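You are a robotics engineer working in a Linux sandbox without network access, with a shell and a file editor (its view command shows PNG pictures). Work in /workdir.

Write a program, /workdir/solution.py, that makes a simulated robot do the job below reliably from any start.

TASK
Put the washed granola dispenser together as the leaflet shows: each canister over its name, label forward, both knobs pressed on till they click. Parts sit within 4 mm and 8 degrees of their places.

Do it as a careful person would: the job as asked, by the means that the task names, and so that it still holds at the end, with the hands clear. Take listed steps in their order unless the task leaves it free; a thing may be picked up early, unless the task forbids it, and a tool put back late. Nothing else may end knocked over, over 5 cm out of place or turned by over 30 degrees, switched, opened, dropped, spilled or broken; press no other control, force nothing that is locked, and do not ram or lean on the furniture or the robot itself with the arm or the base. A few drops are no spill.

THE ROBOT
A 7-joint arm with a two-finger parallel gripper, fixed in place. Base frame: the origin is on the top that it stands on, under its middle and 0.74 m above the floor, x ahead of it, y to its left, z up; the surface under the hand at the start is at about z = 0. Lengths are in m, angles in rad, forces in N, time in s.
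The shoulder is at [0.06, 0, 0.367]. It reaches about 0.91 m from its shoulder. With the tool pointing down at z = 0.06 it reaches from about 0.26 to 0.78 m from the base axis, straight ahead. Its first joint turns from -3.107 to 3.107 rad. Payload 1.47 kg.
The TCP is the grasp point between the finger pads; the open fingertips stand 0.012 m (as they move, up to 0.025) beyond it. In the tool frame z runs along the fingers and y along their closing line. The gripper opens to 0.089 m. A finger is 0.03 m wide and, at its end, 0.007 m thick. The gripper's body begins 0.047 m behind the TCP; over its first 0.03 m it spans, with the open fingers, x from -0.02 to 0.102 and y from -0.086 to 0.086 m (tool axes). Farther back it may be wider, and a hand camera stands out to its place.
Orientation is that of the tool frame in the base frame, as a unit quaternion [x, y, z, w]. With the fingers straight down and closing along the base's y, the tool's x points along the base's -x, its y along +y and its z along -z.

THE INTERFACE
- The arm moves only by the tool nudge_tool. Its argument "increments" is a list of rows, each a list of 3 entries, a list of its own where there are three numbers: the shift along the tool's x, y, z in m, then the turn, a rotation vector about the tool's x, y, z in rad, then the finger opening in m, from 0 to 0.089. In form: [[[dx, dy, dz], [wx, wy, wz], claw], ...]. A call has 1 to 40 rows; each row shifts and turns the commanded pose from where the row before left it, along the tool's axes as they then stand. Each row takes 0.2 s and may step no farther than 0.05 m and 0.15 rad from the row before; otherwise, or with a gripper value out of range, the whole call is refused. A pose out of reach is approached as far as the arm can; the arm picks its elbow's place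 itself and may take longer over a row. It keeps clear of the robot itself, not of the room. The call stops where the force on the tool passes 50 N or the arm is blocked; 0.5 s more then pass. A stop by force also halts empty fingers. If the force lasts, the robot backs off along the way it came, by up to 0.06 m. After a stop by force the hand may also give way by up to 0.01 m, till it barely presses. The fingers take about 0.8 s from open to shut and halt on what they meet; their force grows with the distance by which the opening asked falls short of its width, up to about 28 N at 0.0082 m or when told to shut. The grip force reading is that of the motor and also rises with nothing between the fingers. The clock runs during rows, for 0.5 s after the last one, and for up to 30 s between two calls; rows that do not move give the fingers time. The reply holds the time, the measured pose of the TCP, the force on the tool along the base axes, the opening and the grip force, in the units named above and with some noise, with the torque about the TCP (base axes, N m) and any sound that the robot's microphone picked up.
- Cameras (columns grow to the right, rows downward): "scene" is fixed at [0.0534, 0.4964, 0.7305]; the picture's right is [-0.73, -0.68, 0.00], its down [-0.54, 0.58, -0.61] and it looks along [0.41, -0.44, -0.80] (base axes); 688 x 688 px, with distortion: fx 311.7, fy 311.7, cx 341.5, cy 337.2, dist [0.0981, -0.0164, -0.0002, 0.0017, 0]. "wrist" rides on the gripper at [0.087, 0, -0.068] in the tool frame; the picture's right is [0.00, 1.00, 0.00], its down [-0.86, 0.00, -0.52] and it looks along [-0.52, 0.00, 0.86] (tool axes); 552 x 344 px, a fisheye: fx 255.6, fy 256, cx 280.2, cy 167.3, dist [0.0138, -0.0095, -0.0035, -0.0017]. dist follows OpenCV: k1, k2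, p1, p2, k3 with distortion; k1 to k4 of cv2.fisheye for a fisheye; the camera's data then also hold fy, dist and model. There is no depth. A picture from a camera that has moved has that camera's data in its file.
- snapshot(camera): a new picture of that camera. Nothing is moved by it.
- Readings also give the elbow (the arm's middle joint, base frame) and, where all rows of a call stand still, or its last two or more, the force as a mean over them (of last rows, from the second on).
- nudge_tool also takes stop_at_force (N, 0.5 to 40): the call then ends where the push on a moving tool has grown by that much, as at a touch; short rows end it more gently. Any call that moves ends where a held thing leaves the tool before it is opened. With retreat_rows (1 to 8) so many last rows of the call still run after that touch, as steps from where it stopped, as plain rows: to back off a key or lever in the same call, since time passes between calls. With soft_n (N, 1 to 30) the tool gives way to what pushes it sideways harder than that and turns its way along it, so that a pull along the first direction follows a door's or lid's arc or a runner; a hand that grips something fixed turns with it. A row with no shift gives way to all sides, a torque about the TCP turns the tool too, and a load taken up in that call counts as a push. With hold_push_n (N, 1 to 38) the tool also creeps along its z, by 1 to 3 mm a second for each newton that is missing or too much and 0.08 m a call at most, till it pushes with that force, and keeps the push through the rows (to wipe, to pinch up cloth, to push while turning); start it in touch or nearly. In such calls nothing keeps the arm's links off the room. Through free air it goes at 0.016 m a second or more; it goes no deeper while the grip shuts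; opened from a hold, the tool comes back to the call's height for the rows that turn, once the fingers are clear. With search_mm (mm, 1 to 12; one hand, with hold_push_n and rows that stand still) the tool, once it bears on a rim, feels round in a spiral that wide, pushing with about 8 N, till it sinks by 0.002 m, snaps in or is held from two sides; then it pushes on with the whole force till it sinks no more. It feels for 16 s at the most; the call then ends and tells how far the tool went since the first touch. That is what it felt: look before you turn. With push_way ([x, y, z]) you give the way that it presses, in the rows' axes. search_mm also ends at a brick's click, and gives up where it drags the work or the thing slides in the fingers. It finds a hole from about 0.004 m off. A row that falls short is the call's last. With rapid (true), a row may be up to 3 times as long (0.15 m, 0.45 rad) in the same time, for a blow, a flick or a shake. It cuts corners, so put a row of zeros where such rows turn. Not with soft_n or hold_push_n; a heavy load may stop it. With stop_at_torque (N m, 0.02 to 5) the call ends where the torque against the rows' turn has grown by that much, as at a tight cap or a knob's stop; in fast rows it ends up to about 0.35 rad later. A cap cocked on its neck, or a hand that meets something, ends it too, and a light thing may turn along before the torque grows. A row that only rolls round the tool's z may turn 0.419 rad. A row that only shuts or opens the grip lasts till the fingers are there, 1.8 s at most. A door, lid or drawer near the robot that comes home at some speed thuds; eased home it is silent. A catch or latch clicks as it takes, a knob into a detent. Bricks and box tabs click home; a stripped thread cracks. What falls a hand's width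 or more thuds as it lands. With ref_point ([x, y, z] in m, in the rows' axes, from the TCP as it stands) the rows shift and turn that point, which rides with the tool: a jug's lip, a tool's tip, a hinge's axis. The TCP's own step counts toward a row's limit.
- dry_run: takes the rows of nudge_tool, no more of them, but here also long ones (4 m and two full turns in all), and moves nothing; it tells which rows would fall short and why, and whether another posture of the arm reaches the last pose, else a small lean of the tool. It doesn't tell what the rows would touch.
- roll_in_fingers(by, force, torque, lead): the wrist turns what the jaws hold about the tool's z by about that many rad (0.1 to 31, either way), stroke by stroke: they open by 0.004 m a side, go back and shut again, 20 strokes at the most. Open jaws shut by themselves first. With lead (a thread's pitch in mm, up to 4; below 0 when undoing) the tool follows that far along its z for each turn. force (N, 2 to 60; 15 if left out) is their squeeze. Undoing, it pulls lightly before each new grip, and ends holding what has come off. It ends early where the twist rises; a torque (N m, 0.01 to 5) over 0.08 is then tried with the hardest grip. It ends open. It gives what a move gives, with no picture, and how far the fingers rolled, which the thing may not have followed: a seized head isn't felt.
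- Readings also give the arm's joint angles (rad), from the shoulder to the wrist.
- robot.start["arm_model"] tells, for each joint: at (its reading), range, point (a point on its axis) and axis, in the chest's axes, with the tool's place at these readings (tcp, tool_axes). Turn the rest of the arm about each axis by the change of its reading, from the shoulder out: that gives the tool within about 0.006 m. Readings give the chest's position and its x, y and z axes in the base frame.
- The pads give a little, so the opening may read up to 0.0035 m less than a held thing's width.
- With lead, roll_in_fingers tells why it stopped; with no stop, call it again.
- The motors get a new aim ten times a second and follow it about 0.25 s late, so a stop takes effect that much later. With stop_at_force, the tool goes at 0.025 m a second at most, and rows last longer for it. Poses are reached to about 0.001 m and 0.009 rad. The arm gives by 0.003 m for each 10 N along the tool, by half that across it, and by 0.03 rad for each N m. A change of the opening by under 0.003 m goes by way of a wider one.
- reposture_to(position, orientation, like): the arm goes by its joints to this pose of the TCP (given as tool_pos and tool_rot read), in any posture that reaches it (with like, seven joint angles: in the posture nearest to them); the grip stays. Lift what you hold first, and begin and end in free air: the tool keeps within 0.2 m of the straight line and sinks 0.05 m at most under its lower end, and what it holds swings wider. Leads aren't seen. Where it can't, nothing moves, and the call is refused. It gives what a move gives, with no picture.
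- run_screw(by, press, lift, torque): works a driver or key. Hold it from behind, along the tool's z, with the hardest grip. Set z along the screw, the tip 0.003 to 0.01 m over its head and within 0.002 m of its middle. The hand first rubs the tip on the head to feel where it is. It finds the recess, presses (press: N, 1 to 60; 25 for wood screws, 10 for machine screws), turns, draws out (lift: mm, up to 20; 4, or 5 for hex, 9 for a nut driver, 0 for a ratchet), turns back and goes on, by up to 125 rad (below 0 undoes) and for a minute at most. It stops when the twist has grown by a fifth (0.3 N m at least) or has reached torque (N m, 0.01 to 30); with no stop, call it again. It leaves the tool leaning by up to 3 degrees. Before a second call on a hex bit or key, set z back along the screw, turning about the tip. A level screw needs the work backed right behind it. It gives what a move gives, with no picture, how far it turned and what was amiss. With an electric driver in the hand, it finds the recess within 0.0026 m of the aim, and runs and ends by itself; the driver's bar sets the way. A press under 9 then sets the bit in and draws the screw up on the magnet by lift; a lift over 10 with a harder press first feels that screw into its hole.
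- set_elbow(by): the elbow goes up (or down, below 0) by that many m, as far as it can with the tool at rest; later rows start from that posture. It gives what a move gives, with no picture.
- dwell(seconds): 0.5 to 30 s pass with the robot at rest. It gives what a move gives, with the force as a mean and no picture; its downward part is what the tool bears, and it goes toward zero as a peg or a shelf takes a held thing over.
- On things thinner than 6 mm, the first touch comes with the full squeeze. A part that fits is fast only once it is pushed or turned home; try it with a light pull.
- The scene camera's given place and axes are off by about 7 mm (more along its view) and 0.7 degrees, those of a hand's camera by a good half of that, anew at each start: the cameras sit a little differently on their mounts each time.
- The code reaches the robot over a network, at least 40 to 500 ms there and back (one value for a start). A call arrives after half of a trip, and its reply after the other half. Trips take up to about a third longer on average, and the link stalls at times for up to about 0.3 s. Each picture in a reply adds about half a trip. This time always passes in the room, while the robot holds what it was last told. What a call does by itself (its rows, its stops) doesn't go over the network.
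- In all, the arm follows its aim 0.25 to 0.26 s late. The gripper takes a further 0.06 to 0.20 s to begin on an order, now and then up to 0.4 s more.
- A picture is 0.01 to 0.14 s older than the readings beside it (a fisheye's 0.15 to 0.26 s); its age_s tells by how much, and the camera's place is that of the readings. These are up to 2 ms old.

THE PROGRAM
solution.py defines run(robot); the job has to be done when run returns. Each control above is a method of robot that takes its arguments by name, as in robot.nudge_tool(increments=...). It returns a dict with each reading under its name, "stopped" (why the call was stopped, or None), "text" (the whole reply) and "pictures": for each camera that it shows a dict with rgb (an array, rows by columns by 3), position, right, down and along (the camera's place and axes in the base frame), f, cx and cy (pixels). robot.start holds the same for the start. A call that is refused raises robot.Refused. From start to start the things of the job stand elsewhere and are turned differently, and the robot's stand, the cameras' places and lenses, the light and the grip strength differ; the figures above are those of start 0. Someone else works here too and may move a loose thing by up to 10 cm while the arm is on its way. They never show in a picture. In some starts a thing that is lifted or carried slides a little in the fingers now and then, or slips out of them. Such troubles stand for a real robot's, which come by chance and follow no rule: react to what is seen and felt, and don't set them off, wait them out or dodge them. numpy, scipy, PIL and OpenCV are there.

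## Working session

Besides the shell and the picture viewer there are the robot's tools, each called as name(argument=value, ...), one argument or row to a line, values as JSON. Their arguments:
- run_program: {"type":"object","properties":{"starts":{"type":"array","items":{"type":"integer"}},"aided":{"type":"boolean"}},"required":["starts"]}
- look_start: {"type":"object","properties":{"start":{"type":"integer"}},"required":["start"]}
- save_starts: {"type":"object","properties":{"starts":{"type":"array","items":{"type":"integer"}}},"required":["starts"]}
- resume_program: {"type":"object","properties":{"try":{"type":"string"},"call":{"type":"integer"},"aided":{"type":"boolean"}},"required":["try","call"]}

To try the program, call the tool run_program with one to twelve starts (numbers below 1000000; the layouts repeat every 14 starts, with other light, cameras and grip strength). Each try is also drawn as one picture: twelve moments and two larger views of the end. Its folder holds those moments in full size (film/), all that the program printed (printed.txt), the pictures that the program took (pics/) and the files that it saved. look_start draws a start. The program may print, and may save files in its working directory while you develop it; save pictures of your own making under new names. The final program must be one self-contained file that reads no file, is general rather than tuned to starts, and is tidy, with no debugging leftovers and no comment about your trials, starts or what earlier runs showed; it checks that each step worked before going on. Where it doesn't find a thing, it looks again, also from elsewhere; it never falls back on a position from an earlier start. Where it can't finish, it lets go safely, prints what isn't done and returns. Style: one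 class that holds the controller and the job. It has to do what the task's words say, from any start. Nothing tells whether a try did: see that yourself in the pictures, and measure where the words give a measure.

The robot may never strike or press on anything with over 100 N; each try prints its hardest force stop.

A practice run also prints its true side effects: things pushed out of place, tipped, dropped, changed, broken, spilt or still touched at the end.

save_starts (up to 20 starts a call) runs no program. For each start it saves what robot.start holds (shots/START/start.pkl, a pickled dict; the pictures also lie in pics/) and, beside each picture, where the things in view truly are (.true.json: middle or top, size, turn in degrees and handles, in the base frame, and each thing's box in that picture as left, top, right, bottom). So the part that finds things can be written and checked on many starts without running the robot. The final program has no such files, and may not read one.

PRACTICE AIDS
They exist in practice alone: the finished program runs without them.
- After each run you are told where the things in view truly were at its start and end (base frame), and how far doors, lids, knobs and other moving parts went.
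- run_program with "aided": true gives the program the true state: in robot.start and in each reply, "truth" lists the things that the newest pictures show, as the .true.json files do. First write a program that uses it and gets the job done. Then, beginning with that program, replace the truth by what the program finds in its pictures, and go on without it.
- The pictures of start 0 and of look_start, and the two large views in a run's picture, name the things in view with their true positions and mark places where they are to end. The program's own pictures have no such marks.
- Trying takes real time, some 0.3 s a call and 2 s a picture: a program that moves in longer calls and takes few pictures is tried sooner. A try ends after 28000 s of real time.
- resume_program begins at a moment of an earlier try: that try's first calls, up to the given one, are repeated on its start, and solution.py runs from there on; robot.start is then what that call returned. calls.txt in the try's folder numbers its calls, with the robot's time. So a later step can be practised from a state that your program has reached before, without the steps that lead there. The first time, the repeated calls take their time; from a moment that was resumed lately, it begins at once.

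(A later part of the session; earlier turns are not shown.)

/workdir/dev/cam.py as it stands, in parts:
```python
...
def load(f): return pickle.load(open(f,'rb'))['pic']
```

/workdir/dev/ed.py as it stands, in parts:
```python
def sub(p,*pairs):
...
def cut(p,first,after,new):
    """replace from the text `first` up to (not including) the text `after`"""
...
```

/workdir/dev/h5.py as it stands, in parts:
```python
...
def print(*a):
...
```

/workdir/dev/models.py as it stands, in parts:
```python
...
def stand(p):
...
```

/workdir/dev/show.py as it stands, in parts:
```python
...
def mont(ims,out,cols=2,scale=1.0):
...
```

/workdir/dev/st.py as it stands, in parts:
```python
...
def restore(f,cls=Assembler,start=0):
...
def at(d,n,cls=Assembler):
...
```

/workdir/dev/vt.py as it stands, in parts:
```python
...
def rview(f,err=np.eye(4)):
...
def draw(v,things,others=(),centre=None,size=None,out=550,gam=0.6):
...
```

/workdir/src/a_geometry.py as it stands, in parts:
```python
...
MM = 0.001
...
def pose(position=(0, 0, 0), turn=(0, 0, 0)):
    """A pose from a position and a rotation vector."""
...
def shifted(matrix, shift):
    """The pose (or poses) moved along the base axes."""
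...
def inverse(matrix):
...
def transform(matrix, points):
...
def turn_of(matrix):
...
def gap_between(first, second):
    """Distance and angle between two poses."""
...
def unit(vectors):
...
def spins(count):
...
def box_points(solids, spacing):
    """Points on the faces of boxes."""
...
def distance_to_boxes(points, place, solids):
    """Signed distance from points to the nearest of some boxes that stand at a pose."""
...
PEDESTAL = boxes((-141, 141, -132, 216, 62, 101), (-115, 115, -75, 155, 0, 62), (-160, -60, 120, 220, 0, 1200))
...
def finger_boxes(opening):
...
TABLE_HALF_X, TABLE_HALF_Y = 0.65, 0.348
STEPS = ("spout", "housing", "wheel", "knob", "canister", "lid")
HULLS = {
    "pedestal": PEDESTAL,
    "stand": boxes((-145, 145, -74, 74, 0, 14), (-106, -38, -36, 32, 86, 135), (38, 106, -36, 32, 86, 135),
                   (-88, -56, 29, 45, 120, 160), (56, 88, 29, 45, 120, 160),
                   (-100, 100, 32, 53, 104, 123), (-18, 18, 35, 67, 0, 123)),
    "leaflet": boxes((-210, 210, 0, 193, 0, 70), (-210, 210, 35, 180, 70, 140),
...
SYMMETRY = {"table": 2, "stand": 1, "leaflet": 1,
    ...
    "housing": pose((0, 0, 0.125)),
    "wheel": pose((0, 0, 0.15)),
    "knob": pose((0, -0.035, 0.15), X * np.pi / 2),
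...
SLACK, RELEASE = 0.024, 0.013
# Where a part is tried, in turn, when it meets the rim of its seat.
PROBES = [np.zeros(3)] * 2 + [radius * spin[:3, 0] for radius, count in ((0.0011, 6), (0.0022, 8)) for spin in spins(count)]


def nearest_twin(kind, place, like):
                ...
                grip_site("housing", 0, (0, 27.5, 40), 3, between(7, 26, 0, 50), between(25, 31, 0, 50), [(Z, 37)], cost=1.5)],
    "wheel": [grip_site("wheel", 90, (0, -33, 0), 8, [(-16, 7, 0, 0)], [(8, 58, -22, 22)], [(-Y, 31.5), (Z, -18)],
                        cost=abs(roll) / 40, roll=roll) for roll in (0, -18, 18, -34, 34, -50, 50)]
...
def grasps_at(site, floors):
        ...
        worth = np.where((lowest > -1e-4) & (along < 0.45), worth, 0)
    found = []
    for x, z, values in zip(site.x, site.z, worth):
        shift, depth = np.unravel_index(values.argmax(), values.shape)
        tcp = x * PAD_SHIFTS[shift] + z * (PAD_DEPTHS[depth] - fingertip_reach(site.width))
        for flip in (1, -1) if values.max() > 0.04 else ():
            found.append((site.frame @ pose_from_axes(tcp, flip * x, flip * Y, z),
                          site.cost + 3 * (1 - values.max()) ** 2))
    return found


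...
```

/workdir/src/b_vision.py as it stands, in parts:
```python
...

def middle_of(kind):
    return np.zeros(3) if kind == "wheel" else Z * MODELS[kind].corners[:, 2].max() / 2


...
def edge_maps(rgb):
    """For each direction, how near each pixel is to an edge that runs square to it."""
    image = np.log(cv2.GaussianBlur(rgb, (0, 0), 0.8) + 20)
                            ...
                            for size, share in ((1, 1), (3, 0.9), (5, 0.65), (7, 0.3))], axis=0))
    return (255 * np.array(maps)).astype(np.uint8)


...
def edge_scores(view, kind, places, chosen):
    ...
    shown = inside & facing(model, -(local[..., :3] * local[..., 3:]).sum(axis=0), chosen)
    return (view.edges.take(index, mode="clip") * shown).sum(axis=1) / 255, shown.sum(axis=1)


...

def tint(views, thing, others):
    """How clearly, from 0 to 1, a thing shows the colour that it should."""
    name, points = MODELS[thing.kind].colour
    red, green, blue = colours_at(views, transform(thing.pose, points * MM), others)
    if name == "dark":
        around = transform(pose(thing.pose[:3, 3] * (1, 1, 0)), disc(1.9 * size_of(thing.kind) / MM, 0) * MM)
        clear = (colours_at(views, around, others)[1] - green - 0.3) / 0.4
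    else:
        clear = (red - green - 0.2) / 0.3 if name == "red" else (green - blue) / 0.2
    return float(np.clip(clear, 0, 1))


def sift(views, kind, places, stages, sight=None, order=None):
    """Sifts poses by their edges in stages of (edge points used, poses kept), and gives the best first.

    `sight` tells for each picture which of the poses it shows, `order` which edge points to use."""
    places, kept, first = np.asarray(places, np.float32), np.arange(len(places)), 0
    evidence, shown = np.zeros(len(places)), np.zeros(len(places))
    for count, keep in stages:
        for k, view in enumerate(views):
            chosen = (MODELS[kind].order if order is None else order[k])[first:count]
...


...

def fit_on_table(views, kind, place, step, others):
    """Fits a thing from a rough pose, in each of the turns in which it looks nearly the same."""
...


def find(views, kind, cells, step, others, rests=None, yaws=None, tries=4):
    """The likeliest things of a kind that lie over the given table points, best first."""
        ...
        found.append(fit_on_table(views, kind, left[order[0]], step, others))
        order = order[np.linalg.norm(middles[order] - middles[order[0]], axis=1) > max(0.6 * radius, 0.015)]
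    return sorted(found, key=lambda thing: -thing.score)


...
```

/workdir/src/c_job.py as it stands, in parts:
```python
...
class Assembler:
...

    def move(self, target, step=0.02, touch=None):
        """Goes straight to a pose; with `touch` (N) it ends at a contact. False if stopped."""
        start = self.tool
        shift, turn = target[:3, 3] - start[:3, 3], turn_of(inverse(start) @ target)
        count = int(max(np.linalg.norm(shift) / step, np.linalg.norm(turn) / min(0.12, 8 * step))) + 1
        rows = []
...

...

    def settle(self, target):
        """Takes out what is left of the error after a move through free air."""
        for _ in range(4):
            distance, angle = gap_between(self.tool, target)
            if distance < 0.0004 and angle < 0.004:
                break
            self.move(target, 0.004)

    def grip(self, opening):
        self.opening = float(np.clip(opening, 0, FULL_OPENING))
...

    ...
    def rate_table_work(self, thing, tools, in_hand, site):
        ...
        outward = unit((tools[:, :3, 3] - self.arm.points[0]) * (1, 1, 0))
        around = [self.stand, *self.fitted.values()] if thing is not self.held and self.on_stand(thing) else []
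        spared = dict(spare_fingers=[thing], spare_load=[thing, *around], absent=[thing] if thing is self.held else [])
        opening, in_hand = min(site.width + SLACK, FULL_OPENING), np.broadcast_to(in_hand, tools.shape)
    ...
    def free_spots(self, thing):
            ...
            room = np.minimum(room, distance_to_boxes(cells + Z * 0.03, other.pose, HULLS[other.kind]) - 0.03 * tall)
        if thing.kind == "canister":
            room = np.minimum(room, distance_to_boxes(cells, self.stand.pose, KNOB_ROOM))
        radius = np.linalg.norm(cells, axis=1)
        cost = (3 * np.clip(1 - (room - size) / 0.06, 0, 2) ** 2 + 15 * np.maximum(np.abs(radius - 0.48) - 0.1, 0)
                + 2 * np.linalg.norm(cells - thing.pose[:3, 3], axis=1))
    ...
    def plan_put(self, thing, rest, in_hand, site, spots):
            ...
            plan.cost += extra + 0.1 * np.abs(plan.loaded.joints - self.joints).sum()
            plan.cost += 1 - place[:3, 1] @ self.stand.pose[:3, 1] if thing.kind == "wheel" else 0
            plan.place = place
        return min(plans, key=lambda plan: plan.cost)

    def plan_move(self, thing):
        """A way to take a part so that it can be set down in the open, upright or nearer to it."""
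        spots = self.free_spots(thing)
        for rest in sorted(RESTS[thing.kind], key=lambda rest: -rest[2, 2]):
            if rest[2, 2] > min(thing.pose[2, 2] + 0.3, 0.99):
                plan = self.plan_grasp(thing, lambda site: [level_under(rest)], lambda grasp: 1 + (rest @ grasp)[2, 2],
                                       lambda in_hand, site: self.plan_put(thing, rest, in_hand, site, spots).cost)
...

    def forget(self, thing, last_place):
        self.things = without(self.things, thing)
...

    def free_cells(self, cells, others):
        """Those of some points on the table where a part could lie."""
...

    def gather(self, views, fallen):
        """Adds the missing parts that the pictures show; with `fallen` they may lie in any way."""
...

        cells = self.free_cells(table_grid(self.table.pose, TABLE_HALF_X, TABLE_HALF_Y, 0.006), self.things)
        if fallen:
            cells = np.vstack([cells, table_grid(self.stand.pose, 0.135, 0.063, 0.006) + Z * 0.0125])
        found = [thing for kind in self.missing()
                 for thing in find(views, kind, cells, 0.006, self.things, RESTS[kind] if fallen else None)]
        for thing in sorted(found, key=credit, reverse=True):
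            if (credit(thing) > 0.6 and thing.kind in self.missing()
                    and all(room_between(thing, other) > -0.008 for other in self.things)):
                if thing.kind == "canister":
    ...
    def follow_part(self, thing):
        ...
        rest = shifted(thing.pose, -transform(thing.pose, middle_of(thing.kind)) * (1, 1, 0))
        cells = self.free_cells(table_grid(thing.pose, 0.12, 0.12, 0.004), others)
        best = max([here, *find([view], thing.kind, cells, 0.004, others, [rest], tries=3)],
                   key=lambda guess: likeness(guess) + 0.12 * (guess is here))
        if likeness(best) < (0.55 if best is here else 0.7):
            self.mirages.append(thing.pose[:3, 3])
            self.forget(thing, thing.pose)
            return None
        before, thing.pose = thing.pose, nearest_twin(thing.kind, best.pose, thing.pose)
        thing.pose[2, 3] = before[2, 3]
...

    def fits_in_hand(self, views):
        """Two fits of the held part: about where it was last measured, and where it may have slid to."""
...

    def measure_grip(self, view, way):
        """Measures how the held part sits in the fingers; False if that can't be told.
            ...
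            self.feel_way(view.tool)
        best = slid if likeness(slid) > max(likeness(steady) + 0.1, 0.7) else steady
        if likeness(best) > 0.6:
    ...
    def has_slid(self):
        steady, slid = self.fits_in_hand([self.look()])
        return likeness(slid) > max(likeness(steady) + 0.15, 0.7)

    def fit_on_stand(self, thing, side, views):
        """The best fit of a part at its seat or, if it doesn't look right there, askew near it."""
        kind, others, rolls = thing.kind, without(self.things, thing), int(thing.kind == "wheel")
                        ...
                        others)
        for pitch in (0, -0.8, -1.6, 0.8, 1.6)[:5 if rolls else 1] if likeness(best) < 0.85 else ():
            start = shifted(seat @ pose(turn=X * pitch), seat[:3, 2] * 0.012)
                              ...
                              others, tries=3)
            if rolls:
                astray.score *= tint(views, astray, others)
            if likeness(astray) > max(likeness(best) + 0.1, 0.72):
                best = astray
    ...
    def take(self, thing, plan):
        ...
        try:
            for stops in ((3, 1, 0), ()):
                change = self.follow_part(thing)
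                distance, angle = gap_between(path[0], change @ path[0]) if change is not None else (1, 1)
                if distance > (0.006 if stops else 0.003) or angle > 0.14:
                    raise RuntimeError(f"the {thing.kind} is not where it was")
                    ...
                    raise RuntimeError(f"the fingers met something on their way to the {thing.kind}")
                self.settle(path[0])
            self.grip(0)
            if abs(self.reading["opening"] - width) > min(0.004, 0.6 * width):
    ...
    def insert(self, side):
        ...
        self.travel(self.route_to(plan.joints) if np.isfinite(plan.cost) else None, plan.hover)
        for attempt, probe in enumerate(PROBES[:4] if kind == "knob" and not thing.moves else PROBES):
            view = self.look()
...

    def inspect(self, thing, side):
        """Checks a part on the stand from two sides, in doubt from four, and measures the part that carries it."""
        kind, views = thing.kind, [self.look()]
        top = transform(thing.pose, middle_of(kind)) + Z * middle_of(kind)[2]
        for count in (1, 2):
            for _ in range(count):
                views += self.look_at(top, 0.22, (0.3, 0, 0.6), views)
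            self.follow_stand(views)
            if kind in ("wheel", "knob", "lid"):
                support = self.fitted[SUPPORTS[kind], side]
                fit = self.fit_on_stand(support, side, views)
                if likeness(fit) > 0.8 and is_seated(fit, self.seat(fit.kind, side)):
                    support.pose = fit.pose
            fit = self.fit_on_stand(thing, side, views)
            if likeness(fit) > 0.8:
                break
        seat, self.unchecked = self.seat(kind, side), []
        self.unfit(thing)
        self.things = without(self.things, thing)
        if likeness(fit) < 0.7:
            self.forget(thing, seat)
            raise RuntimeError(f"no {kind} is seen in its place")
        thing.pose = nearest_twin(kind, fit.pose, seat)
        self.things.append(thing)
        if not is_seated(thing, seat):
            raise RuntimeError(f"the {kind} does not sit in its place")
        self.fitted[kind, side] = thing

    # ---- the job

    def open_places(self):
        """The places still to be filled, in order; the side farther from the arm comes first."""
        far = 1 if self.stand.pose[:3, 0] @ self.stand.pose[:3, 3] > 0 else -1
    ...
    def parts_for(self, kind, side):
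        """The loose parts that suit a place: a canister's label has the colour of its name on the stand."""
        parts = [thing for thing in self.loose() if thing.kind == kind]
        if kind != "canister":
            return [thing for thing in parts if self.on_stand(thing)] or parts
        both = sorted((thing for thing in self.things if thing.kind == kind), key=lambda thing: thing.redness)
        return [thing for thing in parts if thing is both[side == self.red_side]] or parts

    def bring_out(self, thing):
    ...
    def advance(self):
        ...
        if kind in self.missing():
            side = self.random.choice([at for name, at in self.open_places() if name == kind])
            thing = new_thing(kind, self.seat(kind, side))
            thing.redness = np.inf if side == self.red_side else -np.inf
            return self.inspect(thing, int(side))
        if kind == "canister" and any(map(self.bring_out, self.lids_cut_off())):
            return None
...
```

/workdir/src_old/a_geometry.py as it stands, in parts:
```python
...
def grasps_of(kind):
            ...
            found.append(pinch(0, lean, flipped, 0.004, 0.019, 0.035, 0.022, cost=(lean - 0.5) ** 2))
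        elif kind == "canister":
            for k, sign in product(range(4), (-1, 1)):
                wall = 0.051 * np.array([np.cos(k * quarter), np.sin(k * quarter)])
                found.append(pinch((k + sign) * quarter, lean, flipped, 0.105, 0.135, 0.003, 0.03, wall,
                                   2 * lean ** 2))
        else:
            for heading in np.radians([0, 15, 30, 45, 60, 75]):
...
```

View /workdir/v/a.png

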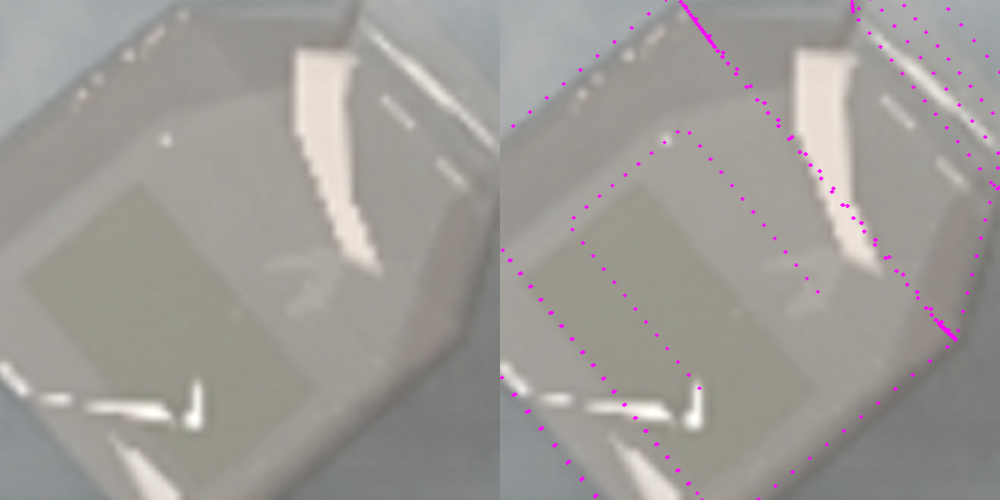

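```bash
cd /workdir && cp -r src src_v3 && cd dev && cat > e1.py <<'EOF'
from ed import *
# settle with shares
sub('c','''    def move(self, target, step=0.02, touch=None):
        """Goes straight to a pose; with `touch` (N) it ends at a contact. False if stopped."""
        start = self.tool
        shift, turn = target[:3, 3] - start[:3, 3], turn_of(inverse(start) @ target)
''','''    def move(self, target, step=0.02, touch=None, share=1.0):
        """Goes straight to a pose, or a share of the way; with `touch` (N) it ends at a contact. False if stopped."""
        start = self.tool
        shift, turn = share * (target - start)[:3, 3], share * turn_of(inverse(start) @ target)
''')
cut('c','    def settle(self, target):','    def grip(','''    def settle(self, target):
        """Takes out the error left after a move, in shares, since part of it is only the arm's wobble."""
        for share in (0.6, 0.35):
            self.move(target, 0.004, share=share)

''')
sub('c','for stops in ((3, 1, 0), ()):','for stops, leeway in (((3, 1, 0), 0.006), ((0,), 0.003)):',
 'if distance > (0.006 if stops else 0.003) or angle > 0.14:','if distance > leeway or angle > 0.14:',
 '''                self.settle(path[0])
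            self.grip(0)''','''            self.settle(path[0])
            self.grip(0)''')
sub('a','"wheel": pose((0, 0, 0.15)),','"wheel": pose((0, 0.0005, 0.15)),','[(-Y, 31.5), (Z, -18)]','[(-Y, 32), (Z, -18)]',
 '''# Where a part is tried, in turn, when it meets the rim of its seat.
PROBES = [np.zeros(3)] * 2 + [radius * spin[:3, 0] for radius, count in ((0.0011, 6), (0.0022, 8)) for spin in spins(count)]
''','''# How far to the side a part is tried, in turn, when it meets the rim of its seat.
PROBES = (0.0, 0.0012, -0.0012)
''')
# in hand
cut('c','    def fits_in_hand(self, views):','    def measure_grip(','''    def fit_in_hand(self, views, place, slid):
        """The best fit of the held part close to a pose or, if it has `slid` between the pads, farther from it."""
        kind, others, tool = self.held.kind, without(self.things, self.held), views[0].tool
        pivot, rolls = transform(place, middle_of(kind)), int(kind == "wheel")
        along, turn = place[:3, 1] if rolls else tool[:3, 0], 0.0015 / max(size_of(kind), 0.04)
        axes = np.column_stack([along, tool[:3, 1], np.cross(along, tool[:3, 1])])
        if slid:
            steps, counts = ((0.0015, 0, 0.0015), (0.07, turn, 0)), (11, 0, 11, rolls, int(0.25 / turn), 0)
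            play = (0.002, 0.0005, 0.002), (0.008 + 0.05 * rolls, 0.03, 0.01)
        else:
            steps, counts = ([0.0007] * 3, (0.07, 0, 0.015)), (2, 1, 2, rolls, 0, 1)
            play = [0.0003] * 3, (0.004 + 0.05 * rolls, 0.005, 0.004)
        fit = fit_near(views, kind, rolls_of(kind, place), freedom(axes, *steps, pivot), counts,
                       freedom(axes, *play, pivot), others, tries=4 if slid else 1)
        fit.pose = fit.pose @ pose(turn=rolls * Y * turn_of(inverse(fit.pose) @ place)[1])
        return fit

    def fits_in_hand(self, views):
        """Two fits of the held part: about where it was last measured, and where it may have slid or swung to."""
        tool = views[0].tool
        pads, place = tool @ pose(Z * 0.012), tool @ self.held.in_hand
        lever, down = transform(inverse(pads) @ place, middle_of(self.held.kind)) * (1, 0, 1), -tool[2, :3] * (1, 0, 1)
        sag = np.arctan2(np.cross(lever, down)[1], lever @ down) * (np.linalg.norm(lever) > 0.025)
        swung = [pads @ pose(turn=Y * angle) @ inverse(pads) @ place for angle in np.linspace(0, sag, round(abs(sag) / 0.4) + 1)]
        steady = self.fit_in_hand(views, place, slid=False)
        steady.pose = shifted(steady.pose, (place - steady.pose)[:3, 3] / 2)
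        return steady, max((self.fit_in_hand(views, start, slid=True) for start in swung), key=likeness)

''')
EOF
python e1.py; cat build.sh; bash build.sh; cat > x2.py <<'EOF'
from st import *
import time
from u1 import err
for d,ns in (('017_start32',(48,50,52)),('016_start27',(46,47,48,49)),('017_start20',(45,46,52,54))):
  for n in ns:
    A,v=at(d,n)
    if not A.held or A.held.kind!='wheel': continue
    t0=time.process_time(); r=A.fits_in_hand([v])
    T=min([t for t in v.rec['truth'] if t['name']=='paddle wheel'],key=lambda t:np.linalg.norm(t['centre']-r[0].pose[:3,3]))
    print(d,n,[(round(likeness(f),2),np.round(1000*(transform(f.pose,(0,-0.01,0))-T['centre']),1).tolist(),round(np.degrees(np.arccos(f.pose[2,1])))) for f in r],T['tilt'],round(time.process_time()-t0,1))
EOF
head -12 u1.py; python x2.py
```

```text
#!/bin/bash
cd /workdir; cat src/a_geometry.py src/b_vision.py src/c_job.py dev/truthlib.py > dev/lib.py
from st import *
import collections
KIND={'black spout':'spout','wheel housing':'housing','paddle wheel':'wheel','ribbed knob':'knob','granola canister':'canister','muesli canister':'canister','canister lid':'lid'}
CENTRE=dict(spout=[0,0,.019],housing=[0,0,.025],wheel=[0,-.01,0],knob=[0,0,.0105],canister=[0,0,.0675],lid=[0,0,.0155])
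def err(kind,P,v):
    c=transform(P,CENTRE[kind]); T=[t for t in v.rec['truth'] if KIND.get(t['name'])==kind]
    if not T: return np.full(3,np.nan)
    t=min(T,key=lambda t:np.linalg.norm(t['centre']-c)); return 1000*(c-t['centre'])@v.tool[:3,:3]
if __name__=='__main__':
  rows=[]
  for d in sorted(glob.glob('/workdir/runs/01[45]_*')):
    last=None; ref=None
017_start32 48 [(np.float64(0.48), [0.5, 3.5, 22.4], 90), (np.float64(0.97), [-0.1, -0.4, -0.4], 117)] 63 5.5
017_start32 50 [(np.float64(0.84), [-0.4, 10.7, 6.3], 90), (np.float64(0.96), [-0.3, -0.4, -0.1], 120)] 62 4.4
017_start32 52 [(np.float64(0.8), [0.3, 11.8, 5.4], 90), (np.float64(0.97), [0.2, 0.2, -0.7], 117)] 62 4.3
016_start27 46 [(np.float64(0.85), [-0.3, 0.5, 0.6], 90), (np.float64(0.92), [-0.3, 0.1, 0.6], 92)] 87 4.8
016_start27 47 [(np.float64(0.89), [0.2, 0.1, -0.5], 90), (np.float64(0.92), [0.1, -0.6, -0.2], 94)] 87 4.1
017_start20 45 [(np.float64(0.92), [-0.6, 1.3, -0.8], 90), (np.float64(0.93), [-0.2, 1.5, -0.5], 90)] 90 5.1
017_start20 46 [(np.float64(0.8), [-0.2, 0.7, -0.8], 90), (np.float64(0.88), [-0.2, 0.7, 0.6], 89)] 90 4.5
017_start20 52 [(np.float64(0.57), [0.3, 1.7, -6.6], 90), (np.float64(0.84), [-0.2, 1.4, 0.6], 80)] 102 4.8
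017_start20 54 [(np.float64(0.63), [-0.9, 1.0, -2.1], 90), (np.float64(0.91), [-0.5, 0.7, -0.3], 84)] 96 5.1
```

```bash
cd /workdir/dev && cat > x3.py <<'EOF'
from st import *
from multiprocessing import Pool
def job(f):
    S=pickle.load(open(f,'rb')); H=[t for t in S['state']['things'] if t['held']]
    if not H or H[0]['kind']!='wheel' or H[0]['site']==7: return
    A=restore(f); v=rview(f,A.mount_error); r=A.fits_in_hand([v])
    T=[t for t in v.rec['truth'] if t['name']=='paddle wheel']
    if not T: return
    T=min(T,key=lambda t:np.linalg.norm(t['centre']-r[0].pose[:3,3]))
    out=[]
    for x in r:
        e=1000*(transform(x.pose,(0,-0.01,0))-T['centre'])@A.stand.pose[:3,:3]; p=abs(np.degrees(np.arcsin(x.pose[2,1])))-abs(90-T['tilt'])
        out+=[likeness(x),*e,p]
    return out
F=[f for f in sorted(glob.glob('/workdir/runs/01[67]_*/p*_insert.pkl')+glob.glob('/workdir/runs/01[67]_*/p*_has_slid.pkl')) if '017_start32' not in f and '017_start20' not in f]
print(os.cpu_count())
with Pool(os.cpu_count()) as p: R=np.array([r for r in p.map(job,F,4) if r])
print(len(R)); print('mean',R.mean(0)); print('std',R.std(0)); print('max',np.abs(R).max(0))
for m in (0,0.03,0.06,0.1):
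    S=np.where((R[:,5]>R[:,0]+m)[:,None],R[:,6:],R[:,1:5]); print(m,(R[:,5]>R[:,0]+m).sum(),np.sqrt((S**2).mean(0)),np.abs(S).max(0))
EOF
python x3.py
```

```text
2
76
mean [ 0.9   0.02  0.15 -0.3  -0.58  0.92  0.05  0.29  0.08  0.7 ]
std [0.08 0.45 0.49 0.77 1.29 0.07 0.53 1.47 0.92 1.51]
max [ 1.03  1.02  1.4   4.81  6.98  1.04  1.4  10.5   6.48  9.62]
0 53 [0.52 0.52 0.49 0.69] [1.4  1.45 1.72 2.16]
0.03 29 [0.49 0.52 0.52 0.61] [1.4  1.4  1.43 2.16]
0.06 16 [0.48 0.52 0.55 0.86] [1.4  1.4  1.43 2.98]
0.1 5 [0.45 0.51 0.61 1.06] [1.02 1.4  1.5  2.98]
```

```bash
cd /workdir/dev && cat > e2.py <<'EOF'
from ed import *
sub('c','best = slid if likeness(slid) > max(likeness(steady) + 0.1, 0.7) else steady','best = slid if likeness(slid) > max(likeness(steady) + SLIDE_PROOF[steady.kind], 0.7) else steady',
 'return likeness(slid) > max(likeness(steady) + 0.15, 0.7)','return likeness(slid) > max(likeness(steady) + SLIDE_PROOF[steady.kind] + 0.05, 0.7)')
sub('b','''

def middle_of(kind):''','''# How much better than its last place in the fingers another has to fit, to show that a part has slid.
SLIDE_PROOF = {"spout": 0.1, "housing": 0.1, "wheel": 0.03, "knob": 0.1, "canister": 0.1, "lid": 0.1}


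def middle_of(kind):''')
cut('c','''        for attempt, probe in enumerate(PROBES[:4]''','''    def inspect(''','''        aside, probes = self.random.choice(np.array(spins(8)))[:3, 0], list(PROBES)
        for attempt in range(len(PROBES) + 2):
            view = self.look()
            self.follow_stand([view])
            seat = self.seat(kind, side)
            if not self.measure_grip(view, seat[:3, 2]):
                raise RuntimeError(f"the {kind} does not sit as it should in the fingers")
            fingers = transform(inverse(thing.in_hand), box_points(finger_boxes(width), 0.05))
            if kind != "spout" and any((fingers @ floor[:3]).min() + floor[3] < -0.003 for floor in thing.site.floors):
                raise RuntimeError(f"the {kind} has slid too deep into the fingers")
            place, way = seat @ pose(aside * probes[0]) @ plan.spin, seat[:3, 2]
            goal = place @ inverse(thing.in_hand)
            goal = shifted(goal, way * self.release_height(kind, goal, width))
            hover, entry = shifted(goal, way * HOVER[kind]), shifted(goal, way * ENTRY[kind])
            if (np.array(gap_between(plan.hover, hover)) > (0.03, 0.3)).any():
                raise RuntimeError(f"the {kind} or the stand has moved too far")
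            self.move(hover, 0.005)
            arrived = self.feel_way(entry)
            if arrived:
                self.settle(entry)
            if not (arrived and attempt < 2 and self.has_slid()):
                if arrived and self.press_home(kind, goal, way):
                    self.held, thing.pose = None, nearest_twin(kind, place, seat)
                    self.unchecked = [(thing, side)]
                    self.grip(width + RELEASE)
                    self.move(shifted(self.tool, way * HOVER[kind]), 0.008)
                    return
                probes.pop(0)
                if kind != "spout":
                    self.unchecked = [(self.fitted[STEPS[STEPS.index(kind) - 1], side], side)]
            self.move(shifted(self.tool, way * ((hover - self.tool)[:3, 3] @ way)), 0.006)
            if not probes:
                break
        raise RuntimeError(f"the {kind} would not go in")

''')
cut('c','    def inspect(','    # ---- the job','''    def inspect(self, thing, side):
        """Checks a part on the stand from two sides, in doubt from four, and the part that carries it too."""
        kind, views = thing.kind, [self.look()]
        top = transform(thing.pose, middle_of(kind)) + Z * middle_of(kind)[2]
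        support = self.fitted.get((SUPPORTS.get(kind), side)) if kind != "canister" else None
        for count in (1, 2):
            for _ in range(count):
                views += self.look_at(top, 0.22, (0.3, 0, 0.6), views)
            self.follow_stand(views)
            if support:
                fit = self.fit_on_stand(support, side, views)
                if likeness(fit) > 0.8:
                    support.pose = fit.pose
            fit = self.fit_on_stand(thing, side, views)
            firm = not support or is_seated(support, self.seat(support.kind, side))
            if likeness(fit) > 0.8 and firm and is_seated(fit, self.seat(kind, side)):
                break
        seat, self.unchecked = self.seat(kind, side), []
        self.unfit(thing)
        self.things = without(self.things, thing)
        if not firm:
            self.unfit(support)
        if likeness(fit) < 0.7:
            self.forget(thing, seat)
            raise RuntimeError(f"no {kind} is seen in its place")
        thing.pose = nearest_twin(kind, fit.pose, seat)
        self.add(thing, views)
        if not (firm and is_seated(thing, seat)):
            raise RuntimeError(f"the {kind if firm else support.kind} does not sit in its place")
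        self.fitted[kind, side] = thing

''')
sub('c','''                if thing.kind == "canister":
                    thing.redness = redness(views, transform(thing.pose, MODELS["canister"].colour[1] * MM), self.things)
                self.things.append(thing)
''','''                self.add(thing, views)
''','''    def forget(self, thing, last_place):''','''    def add(self, thing, views):
        if thing.kind == "canister":
            thing.redness = redness(views, transform(thing.pose, MODELS["canister"].colour[1] * MM), self.things)
        self.things.append(thing)

    def forget(self, thing, last_place):''',
'''        parts = [thing for thing in self.loose() if thing.kind == kind]
        if kind != "canister":
            return [thing for thing in parts if self.on_stand(thing)] or parts
        both = sorted((thing for thing in self.things if thing.kind == kind), key=lambda thing: thing.redness)
        return [thing for thing in parts if thing is both[side == self.red_side]] or parts
''','''        if kind == "canister":
            choose = max if side == self.red_side else min
            return [choose((thing for thing in self.things if thing.kind == kind), key=lambda thing: thing.redness)]
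        parts = [thing for thing in self.loose() if thing.kind == kind]
        return [thing for thing in parts if self.on_stand(thing)] or parts
''','''            side = self.random.choice([at for name, at in self.open_places() if name == kind])
            thing = new_thing(kind, self.seat(kind, side))
            thing.redness = np.inf if side == self.red_side else -np.inf
            return self.inspect(thing, int(side))
''','''            side = int(self.random.choice([at for name, at in self.open_places() if name == kind]))
            return self.inspect(new_thing(kind, self.seat(kind, side)), side)
''',
'''        for pitch in (0, -0.8, -1.6, 0.8, 1.6)[:5 if rolls else 1] if likeness(best) < 0.85 else ():''',
'''        for pitch in (0, -0.8, -1.6, 0.8, 1.6)[:5 if rolls and likeness(best) < 0.85 else 1]:''',
'''"""The best fit of a part at its seat or, if it doesn't look right there, askew near it."""''','''"""The best fit of a part at its seat or, if that is clearly better, askew near it."""''',
'''            if rolls:
                astray.score *= tint(views, astray, others)
''','''            if kind in ("wheel", "canister"):
                astray.score *= tint(views, astray, others)
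''',
'''        around = [self.stand, *self.fitted.values()] if thing is not self.held and self.on_stand(thing) else []
''','''        around = [] if thing is self.held else [self.stand, *self.fitted.values()] if self.on_stand(thing) else [
            other for other in self.things if other.kind == "leaflet" and room_between(thing, other) < 0.003]
''',
'''            plan.cost += 1 - place[:3, 1] @ self.stand.pose[:3, 1] if thing.kind == "wheel" else 0
''','''            plan.cost += 1 - place[:3, 1] @ self.stand.pose[:3, 1] if thing.kind == "wheel" else 0
            plan.cost += place[:2, 2] @ unit(place[:2, 3]) + np.linalg.norm(place[:2, 2])
''',
'''            if rest[2, 2] > min(thing.pose[2, 2] + 0.3, 0.99):
''','''            if rest[2, 2] > min(thing.pose[2, 2] + (0.3 if thing.moves else -0.35), 0.99 if thing.moves else 1):
''',
'all(room_between(thing, other) > -0.008 for other in self.things)','all(room_between(thing, other) > -0.008 for other in self.things if other.kind != "leaflet")',
'''        found = [thing for kind in self.missing()
                 for thing in find(views, kind, cells, 0.006, self.things, RESTS[kind] if fallen else None)]
''','''        found = [thing for kind in self.missing()
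                 for thing in find(views, kind, cells, 0.006, self.things, RESTS[kind] if fallen else None)]
        if fallen:
            found = [fit_leaning(views, thing, self.things) for thing in found]
''',
'''        best = max([here, *find([view], thing.kind, cells, 0.004, others, [rest], tries=3)],
                   key=lambda guess: likeness(guess) + 0.12 * (guess is here))
        if likeness(best) < (0.55 if best is here else 0.7):
''','''        best = find([view], thing.kind, cells, 0.004, others, [rest], tries=3)[:1]
        if not best or likeness(best[0]) < max(likeness(here) * colour_credit([view], here, others) + 0.12, 0.7):
            best = [here]
        if likeness(best[0]) < 0.55:
''','nearest_twin(thing.kind, best.pose, thing.pose)','nearest_twin(thing.kind, best[0].pose, thing.pose)',
)
sub('c','''            if rest[2, 2] > min(thing.pose[2, 2] + (0.3 if thing.moves else -0.35), 0.99 if thing.moves else 1):
''','''            if rest[2, 2] > min(thing.pose[2, 2] + (0.3 if thing.moves else -0.35), 0.99):
''','so that it can be set down in the open, upright or nearer to it.','so that it can be set down in the open, as upright as can be.')
cut('b','def tint(','def sift(','''def tint(views, thing, others):
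    """How clearly, from 0 to 1, a thing shows the colours that it should."""
    name, points = MODELS[thing.kind].colour or (None, disc(0, 0))
    red, green, blue = colours_at(views, transform(thing.pose, points * MM), others)
    if name == "dark":
        around = transform(pose(thing.pose[:3, 3] * (1, 1, 0)), disc(1.9 * size_of(thing.kind) / MM, 0) * MM)
        clear = min((colours_at(views, around, others)[1] - green - 0.3) / 0.4, 1)
    else:
        clear = {"red": (red - green - 0.2) / 0.3, "label": (green - blue) / 0.2, None: 1}[name]
    if thing.kind == "knob":
        cap, socket = (colours_at(views, transform(thing.pose, disc(8, z) * MM), [thing, *others])[1] for z in (22.2, 0.5))
        clear *= np.clip(0.5 + ((cap or green + 0.3) - (socket or green + 0.3)) / 0.5, 0, 1)
    return float(np.clip(clear, 0, 1))


def colour_credit(views, thing, others):
    return 0.5 + 0.5 * tint(views, thing, others)


''')
cut('b','def fit_on_table(','def find(','''def look_alikes(kind):
    """The turns of a thing, in its own frame, that hardly change its outline."""
    if kind == "knob":
        return [np.eye(4), pose(2 * middle_of(kind), Y * np.pi)]
    return spins(LOOK_ALIKE.get(kind, 1))[:LOOK_ALIKE.get(kind, 1) // SYMMETRY[kind] or 1]


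def best_look_alike(views, kind, place, play, others):
    """Refines a thing in each of the turns in which it looks nearly the same, and gives the best."""
    variants = [new_thing(kind, place @ turn) for turn in look_alikes(kind)]
    for thing in variants:
        refine(views, [thing], [play], others, reaches=(2.5, 2, 1.5))
        thing.score *= colour_credit(views, thing, others)
    return max(variants, key=likeness)


def fit_on_table(views, kind, place, step, others):
    """Fits a thing that lies on the table from a rough pose."""
    loose = 0.0 if abs(place[2, 2]) > 0.999 else 1.0
    play = on_table(place, lift=0.001 * loose, tilt=0.03 * loose)
    rough = fit_near(views, kind, [place], on_table(place, step / 3, step / 3 / size_of(kind)),
                     (3, 3, 0, 0, 0, 0 if kind == "knob" and not loose else 3), 0 * play, others)
    return best_look_alike(views, kind, rough.pose, play, others)


def fit_leaning(views, thing, others):
    """The fit of a fallen thing, or a clearly better one in which it leans on something."""
    if likeness(thing) > 0.95:
        return thing
    kind, middle = thing.kind, transform(thing.pose, middle_of(thing.kind))
    near = sorted(views, key=lambda view: -len(visible_edges(view, kind, thing.pose, others))
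                  / np.linalg.norm(view.camera[:3, 3] - middle))[:3]
    step, play = size_of(kind) / 16, freedom(np.eye(3), [0.003] * 3, [0.06] * 3, middle)
    rough = fit_near(near, kind, [shifted(thing.pose, Z * 2 * step)], freedom(np.eye(3), [step] * 3, [0.08] * 3, middle),
                     (4, 4, 2, 5, 5, 2), play, others, tries=3)
    leaning = best_look_alike(views, kind, rough.pose, play, others)
    return leaning if likeness(leaning) > max(likeness(thing) + 0.12, 0.75) else thing


''')
EOF
python e2.py; bash build.sh; cat > x4.py <<'EOF'
from st import *
import time
d='017_start32'
A,_=at(d,135); V=[at(d,n)[1] for n in range(135,142)]
t0=time.process_time()
ob=lib.fit_leaning
def fl(v,t,o):
    r=ob(v,t,o); print(np.round(transform(t.pose,middle_of(t.kind)),3),round(likeness(t),2),'->',np.round(transform(r.pose,middle_of(t.kind)),3),np.round(r.pose[:3,2],2),np.round(r.pose[:3,1],2),round(likeness(r),2),round(time.process_time()-t0)); return r
lib.fit_leaning=fl
A.gather(V,True); print(A.missing(),[round(t.redness,2) for t in A.things if t.kind=='canister'])
A,v=at(d,99); t=min([t for t in A.loose() if t.kind=='knob'],key=lambda t:np.linalg.norm((t.pose-v.tool)[:3,3])); 
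for n in (99,100):
    A,v=at(d,n); t=min([t for t in A.loose() if t.kind=='knob'],key=lambda t:np.linalg.norm((t.pose-v.tool)[:3,3])); b=t.pose[:3,2]; A.look=lambda:v
    print('tint',tint([v],t,without(A.things,t))); r=A.follow_part(t); print(b,t.pose[:3,2],r is not None)
EOF
python x4.py
```

```text
[ 0.43 -0.15  0.08] 0.68 -> [ 0.43 -0.15  0.08] [-0.  0. -1.] [-1.   -0.01 -0.  ] 0.68 54
[ 0.44 -0.11  0.06] 0.51 -> [ 0.44 -0.11  0.06] [-0.99  0.12 -0.02] [0.12 0.99 0.03] 0.51 62
[ 0.35 -0.15  0.07] 0.4 -> [ 0.35 -0.15  0.07] [-1.    0.08  0.01] [0.08 1.   0.02] 0.4 68
[ 0.29 -0.13  0.08] 0.37 -> [ 0.29 -0.13  0.08] [0. 0. 1.] [-0.01  1.    0.  ] 0.37 74
['canister'] [np.float64(0.24)]
tint 0.0
[ 0.02  1.   -0.03] [-0.01 -1.    0.05] True
tint 0.0
[ 0.01  1.   -0.03] [ 0.   -1.    0.06] True
```

```bash
cd /workdir/dev && cat > e3.py <<'EOF'
from ed import *
cut('c','    def free_cells(','    def gather(','''    def free_cells(self, kind, cells, others):
        """Those of some points on the table or the stand's foot over which a part has room."""
        radius = np.ptp(HULL_CORNERS[kind], axis=0).min() / 2
        room = np.minimum(self.table_margin(cells) + radius, distance_to_boxes(cells + Z * 0.03, np.eye(4), PEDESTAL))
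        for other in others:
            gap = distance_to_boxes(cells + Z * radius, other.pose, HULLS[other.kind])
            room = np.minimum(room, gap + 0.025 * (other.kind == "leaflet"))
        return cells[(room > radius - 0.008) & (np.linalg.norm(cells, axis=1) < 0.95)]

''')
sub('c','''        cells = self.free_cells(table_grid(self.table.pose, TABLE_HALF_X, TABLE_HALF_Y, 0.006), self.things)
''','''        cells = table_grid(self.table.pose, TABLE_HALF_X, TABLE_HALF_Y, 0.006)
''','''        found = [thing for kind in self.missing()
                 for thing in find(views, kind, cells, 0.006, self.things, RESTS[kind] if fallen else None)]
''','''        found = [thing for kind in self.missing() for thing in find(
            views, kind, self.free_cells(kind, cells, self.things), 0.006, self.things, RESTS[kind] if fallen else None)]
''','self.free_cells(table_grid(thing.pose, 0.12, 0.12, 0.004), others)','self.free_cells(thing.kind, table_grid(thing.pose, 0.12, 0.12, 0.004), others)',
'self.table_margin(cells) + radius, distance','self.table_margin(cells) + radius - 0.008, distance')
EOF
python e3.py; bash build.sh; python x4.py
```

```text
[ 0.4  -0.18  0.06] 0.48 -> [ 0.4  -0.18  0.06] [0. 1. 0.] [ 1.   -0.    0.03] 0.48 44
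[-0.2  -0.17  0.07] 0.48 -> [-0.2  -0.17  0.07] [ 0. -0. -1.] [ 0.99  0.1  -0.  ] 0.48 49
[0.73 0.01 0.07] 0.41 -> [0.73 0.01 0.07] [ 0. -0. -1.] [ 0.62 -0.79  0.  ] 0.41 55
[0.85 0.05 0.05] 0.31 -> [0.85 0.05 0.05] [-0.09 -1.    0.01] [ 0.02 -0.01 -1.  ] 0.31 60
['canister'] [np.float64(0.24)]
tint 0.0
[ 0.02  1.   -0.03] [-0.01 -1.    0.05] True
tint 0.0
[ 0.01  1.   -0.03] [ 0.   -1.    0.06] True
```

```bash
cd /workdir/dev && cat > e4.py <<'EOF'
from ed import *
sub('b','''        order = order[np.linalg.norm(middles[order] - middles[order[0]], axis=1) > max(0.6 * radius, 0.015)]
''','''        apart = np.linalg.norm(middles[order] - middles[order[0]], axis=1) > max(0.6 * radius, 0.015)
        order = order[apart | (left[order, :3, 2] @ left[order[0], :3, 2] < 0.8)]
''')
sub('c','''        found = [thing for kind in self.missing() for thing in find(
            views, kind, self.free_cells(kind, cells, self.things), 0.006, self.things, RESTS[kind] if fallen else None)]
        if fallen:
            found = [fit_leaning(views, thing, self.things) for thing in found]
''','''        found = []
        for kind in self.missing():
            guesses = find(views, kind, self.free_cells(kind, cells, self.things), 0.006, self.things,
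                           RESTS[kind] if fallen else None, tries=12 if fallen else 4)
            if fallen and guesses and likeness(guesses[0]) < 0.9:
                guesses[:4] = [fit_leaning(views, guess, self.things) for guess in guesses[:4]]
            found += guesses
''')
sub('b','''    if likeness(thing) > 0.95:
        return thing
''','')
EOF
python e4.py; bash build.sh; python x4.py
```

```text
[0.22 0.02 0.07] 0.58 -> [0.22 0.02 0.07] [0. 0. 1.] [-1.    0.01  0.  ] 0.58 53
[0.76 0.03 0.05] 0.51 -> [0.76 0.03 0.05] [-0.76 -0.65 -0.01] [-0.02 -0.    1.  ] 0.51 60
[ 0.4  -0.18  0.06] 0.48 -> [ 0.4  -0.18  0.06] [0. 1. 0.] [ 1.   -0.    0.03] 0.48 65
[-0.2  -0.17  0.07] 0.48 -> [-0.2  -0.17  0.07] [ 0. -0. -1.] [ 0.99  0.1  -0.  ] 0.48 70
['canister'] [np.float64(0.24)]
tint 0.0
[ 0.02  1.   -0.03] [-0.01 -1.    0.05] True
tint 0.0
[ 0.01  1.   -0.03] [ 0.   -1.    0.06] True
```

```bash
cd /workdir/dev && cat > x5.py <<'EOF'
from st import *
d='017_start32'
A,_=at(d,135); V=[at(d,n)[1] for n in range(135,142)]
c=np.array([0.716,-0.011,0.055]); best=[]
for yaw in (40,220):
  for tilt in (77,90,103):
    R=pose(turn=Z*np.radians(yaw+90))@pose(turn=X*np.radians(tilt)); P=shifted(R,c-transform(R,(0,0,0.0675)))
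    t=best_look_alike(V,'canister',P,freedom(np.eye(3),[0.003]*3,[0.06]*3,c),A.things); tt=tint(V,t,A.things)
    print(yaw,tilt,np.round(transform(t.pose,middle_of('canister')),3).tolist(),t.pose[:3,2],t.pose[:3,1],round(likeness(t),2),'tint',round(tt,2)); best.append(t)
t=max(best,key=likeness)
t0=new_thing('canister',shifted(pose(turn=Z*np.radians(130))@RESTS['canister'][1],c*(1,1,0))); r=fit_leaning(V,t0,A.things); print(likeness(r),r.pose[:3,2],transform(r.pose,middle_of('canister')))
W=[v for v in V if project(v,c[None])[1][0]][:3]
mont([draw(v,T,A.things,centre=c,size=0.22,out=400) for T in ([],[t]) for v in W],'../v/a.png',3,1)
EOF
python x5.py
```

```text
40 77 [0.716, -0.011, 0.056] [0.74 0.63 0.22] [-0.17 -0.14  0.98] 0.79 tint 0.67
40 90 [0.716, -0.01, 0.057] [0.77 0.64 0.03] [-0.02 -0.02  1.  ] 0.51 tint 0.51
40 103 [0.717, -0.011, 0.056] [ 0.76  0.62 -0.21] [0.16 0.14 0.98] 0.43 tint 0.46
220 77 [0.716, -0.011, 0.054] [-0.75 -0.62  0.23] [0.18 0.14 0.97] 0.28 tint 0.25
220 90 [0.715, -0.011, 0.055] [-0.77 -0.64  0.  ] [0. 0. 1.] 0.26 tint 0.25
220 103 [0.716, -0.011, 0.057] [-0.74 -0.63 -0.25] [-0.19 -0.16  0.97] 0.31 tint 0.26
0.7950592940425016 [0.74 0.63 0.22] [ 0.72 -0.01  0.06]
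```

View /workdir/v/a.png

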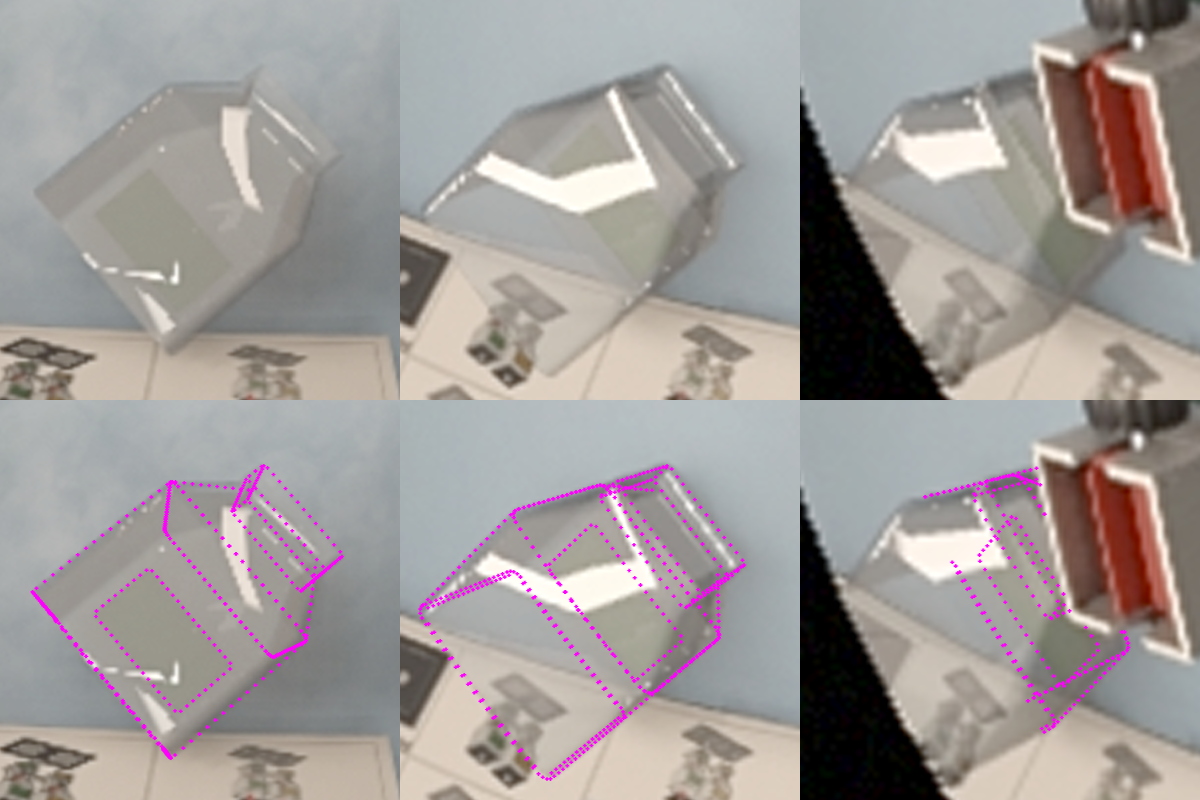

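```bash
cd /workdir/dev && cat > e5.py <<'EOF'
from ed import *
cut('c','''        found = []
        for kind in self.missing():''','''        for thing in sorted(found, key=credit''','''        found = []
        for kind in self.missing():
            free = self.free_cells(kind, cells, self.things)
            guesses = find(views, kind, free, 0.006, self.things, RESTS[kind] if fallen else None, tries=6 if fallen else 4)
            if fallen and max(map(credit, guesses), default=0) < 0.85:
                guesses = guesses[:2] + [guess for place in self.lost_at for rest in RESTS[kind] for guess in find(
                    views, kind, free[np.linalg.norm(free - place, axis=1) < 0.13], 0.006, self.things, [rest], tries=3)[:1]]
                guesses = [fit_leaning(views, guess, self.things) for guess in guesses]
            found += guesses
''')
sub('b','''        apart = np.linalg.norm(middles[order] - middles[order[0]], axis=1) > max(0.6 * radius, 0.015)
        order = order[apart | (left[order, :3, 2] @ left[order[0], :3, 2] < 0.8)]
''','''        apart = np.linalg.norm(middles[order] - middles[order[0]], axis=1) > max(0.6 * radius, 0.015)
        order = order[apart | (left[order, :3, 2] @ left[order[0], :3, 2] < 0.5)]
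''')
EOF
python e5.py; bash build.sh; sed -i 's/^A.gather(V,True)/A.lost_at=[np.array([0.6819,-0.0066,0])]; A.gather(V,True)/; /^A,v=at(d,99)/,$d' x4.py; cat >> x4.py <<'EOF'
t=A.things[-1]; A.reading=at(d,141)[0].reading
for name,f in (('fit',lambda:A.plan_take_and_fit(t,1)),('move',lambda:A.plan_move(t))):
    p=f(); print(name,p and (p.cost,[s is p.site for s in GRIP_SITES['canister']],p.empty.path[0][:3,2]))
EOF
python x4.py
```

```text
[0.76 0.03 0.05] 0.51 -> [0.76 0.03 0.05] [-0.76 -0.65 -0.01] [-0.02 -0.    1.  ] 0.51 75
[ 0.4  -0.18  0.06] 0.48 -> [ 0.4  -0.18  0.06] [0. 1. 0.] [ 1.   -0.    0.03] 0.48 80
[0.8  0.05 0.07] 0.43 -> [0.8  0.05 0.07] [0. 0. 1.] [-0.78 -0.63  0.  ] 0.43 86
[0.76 0.03 0.05] 0.51 -> [0.76 0.03 0.05] [-0.76 -0.65 -0.01] [-0.02 -0.    1.  ] 0.51 92
[0.76 0.03 0.05] 0.53 -> [0.76 0.03 0.05] [-0.76 -0.65 -0.02] [-0.02 -0.01  1.  ] 0.53 98
[0.76 0.03 0.05] 0.51 -> [0.76 0.03 0.05] [-0.76 -0.65 -0.01] [-0.02 -0.    1.  ] 0.51 103
[0.76 0.03 0.05] 0.51 -> [0.76 0.03 0.05] [-0.76 -0.65 -0.01] [-0.02 -0.    1.  ] 0.51 109
[0.78 0.04 0.07] 0.44 -> [0.78 0.04 0.07] [-0. -0. -1.] [ 0.61 -0.79 -0.  ] 0.44 116
['canister'] [np.float64(0.24)]
fit (np.float64(2.2763121728576143), [False, False, False, False, False, False], array([-0.02,  0.04, -1.  ]))
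move (np.float64(2.135081103510303), [False, False, False, False, False, False], array([0., 1., 0.]))
```

```bash
cd /workdir/dev && cat > e6.py <<'EOF'
from ed import *
sub('b','''    return (255 * np.array(maps)).astype(np.uint8)
''','''    return np.array([127 * (near - cv2.blur(near, (25, 25))) for near in maps]).astype(np.int8)
''','"""For each direction, how near each pixel is to an edge that runs square to it."""','"""For each direction, how much nearer than its surroundings each pixel is to an edge that runs square to it."""',
'* shown).sum(axis=1) / 255','* shown).sum(axis=1) / 127')
EOF
python e6.py; bash build.sh; python x4.py; ls; ls ../runs | tr '\n' ' '
```

```text
[-0.24 -0.18  0.05] 0.58 -> [-0.24 -0.18  0.05] [0.97 0.24 0.  ] [ 0.24 -0.97 -0.01] 0.58 77
[-0.2  -0.17  0.07] 0.48 -> [-0.2  -0.17  0.07] [ 0. -0. -1.] [ 0.99  0.1  -0.  ] 0.48 82
[0.79 0.05 0.07] 0.45 -> [0.79 0.05 0.07] [0. 0. 1.] [-0.12 -0.99  0.  ] 0.45 89
[0.76 0.03 0.05] 0.51 -> [0.76 0.03 0.05] [-0.76 -0.65 -0.01] [-0.02 -0.    1.  ] 0.51 96
[ 0.71 -0.01  0.05] 0.47 -> [ 0.72 -0.01  0.06] [0.74 0.63 0.22] [-0.17 -0.14  0.98] 0.79 106
[0.76 0.03 0.05] 0.51 -> [0.76 0.03 0.05] [-0.76 -0.65 -0.01] [-0.02 -0.    1.  ] 0.51 113
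[0.76 0.03 0.05] 0.51 -> [0.76 0.03 0.05] [-0.76 -0.65 -0.01] [-0.02 -0.    1.  ] 0.51 118
[0.78 0.04 0.07] 0.44 -> [0.78 0.04 0.07] [ 0. -0. -1.] [ 0.56 -0.83  0.  ] 0.44 124
[] [np.float64(0.24), np.float64(0.01)]
fit None
move (np.float64(3.7478597323144984), [False, False, False, False, False, True], array([ 0.14,  0.12, -0.98]))
base.py
build.sh
cam.py
dims.json
dims.py
e1.py
e2.py
e3.py
e4.py
e5.py
e6.py
ed.py
f.sh
first.pkl
fit.py
h1.py
h2.py
h3.py
h4.py
h5.py
he.pkl
he2.pkl
he4.npy
iv.py
kin.py
lib.py
mk.sh
models.py
o0.txt
o1.txt
o2.txt
par4.pkl
pv.py
show.py
sm.py
st.py
sum.sh
t.py
t2.py
t3.py
t4.py
t5.py
t6.py
t7.py
t8.py
t9.py
truthlib.py
u1.py
u2.pkl
u2.py
u3.py
u4.py
u5.py
u6.py
u7.py
vt.py
w1.py
w2.py
w3.py
x1.py
x2.py
x3.py
x4.py
x5.py
010_start0 011_start14 011_start15 011_start16 011_start17 011_start18 011_start19 011_start20 012_start21 012_start22 012_start23 012_start24 012_start25 012_start26 012_start27 012_start29 012_start31 012_start32 014_start14 014_start16 015_start15 015_start19 015_start20 015_start21 015_start22 015_start23 015_start25 015_start26 016_start16 016_start17 016_start18 016_start20 016_start23 016_start24 016_start25 016_start26 016_start27 016_start29 016_start31 016_start32 017_start18 017_start20 017_start23 017_start24 017_start25 017_start32 018_start20 
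```

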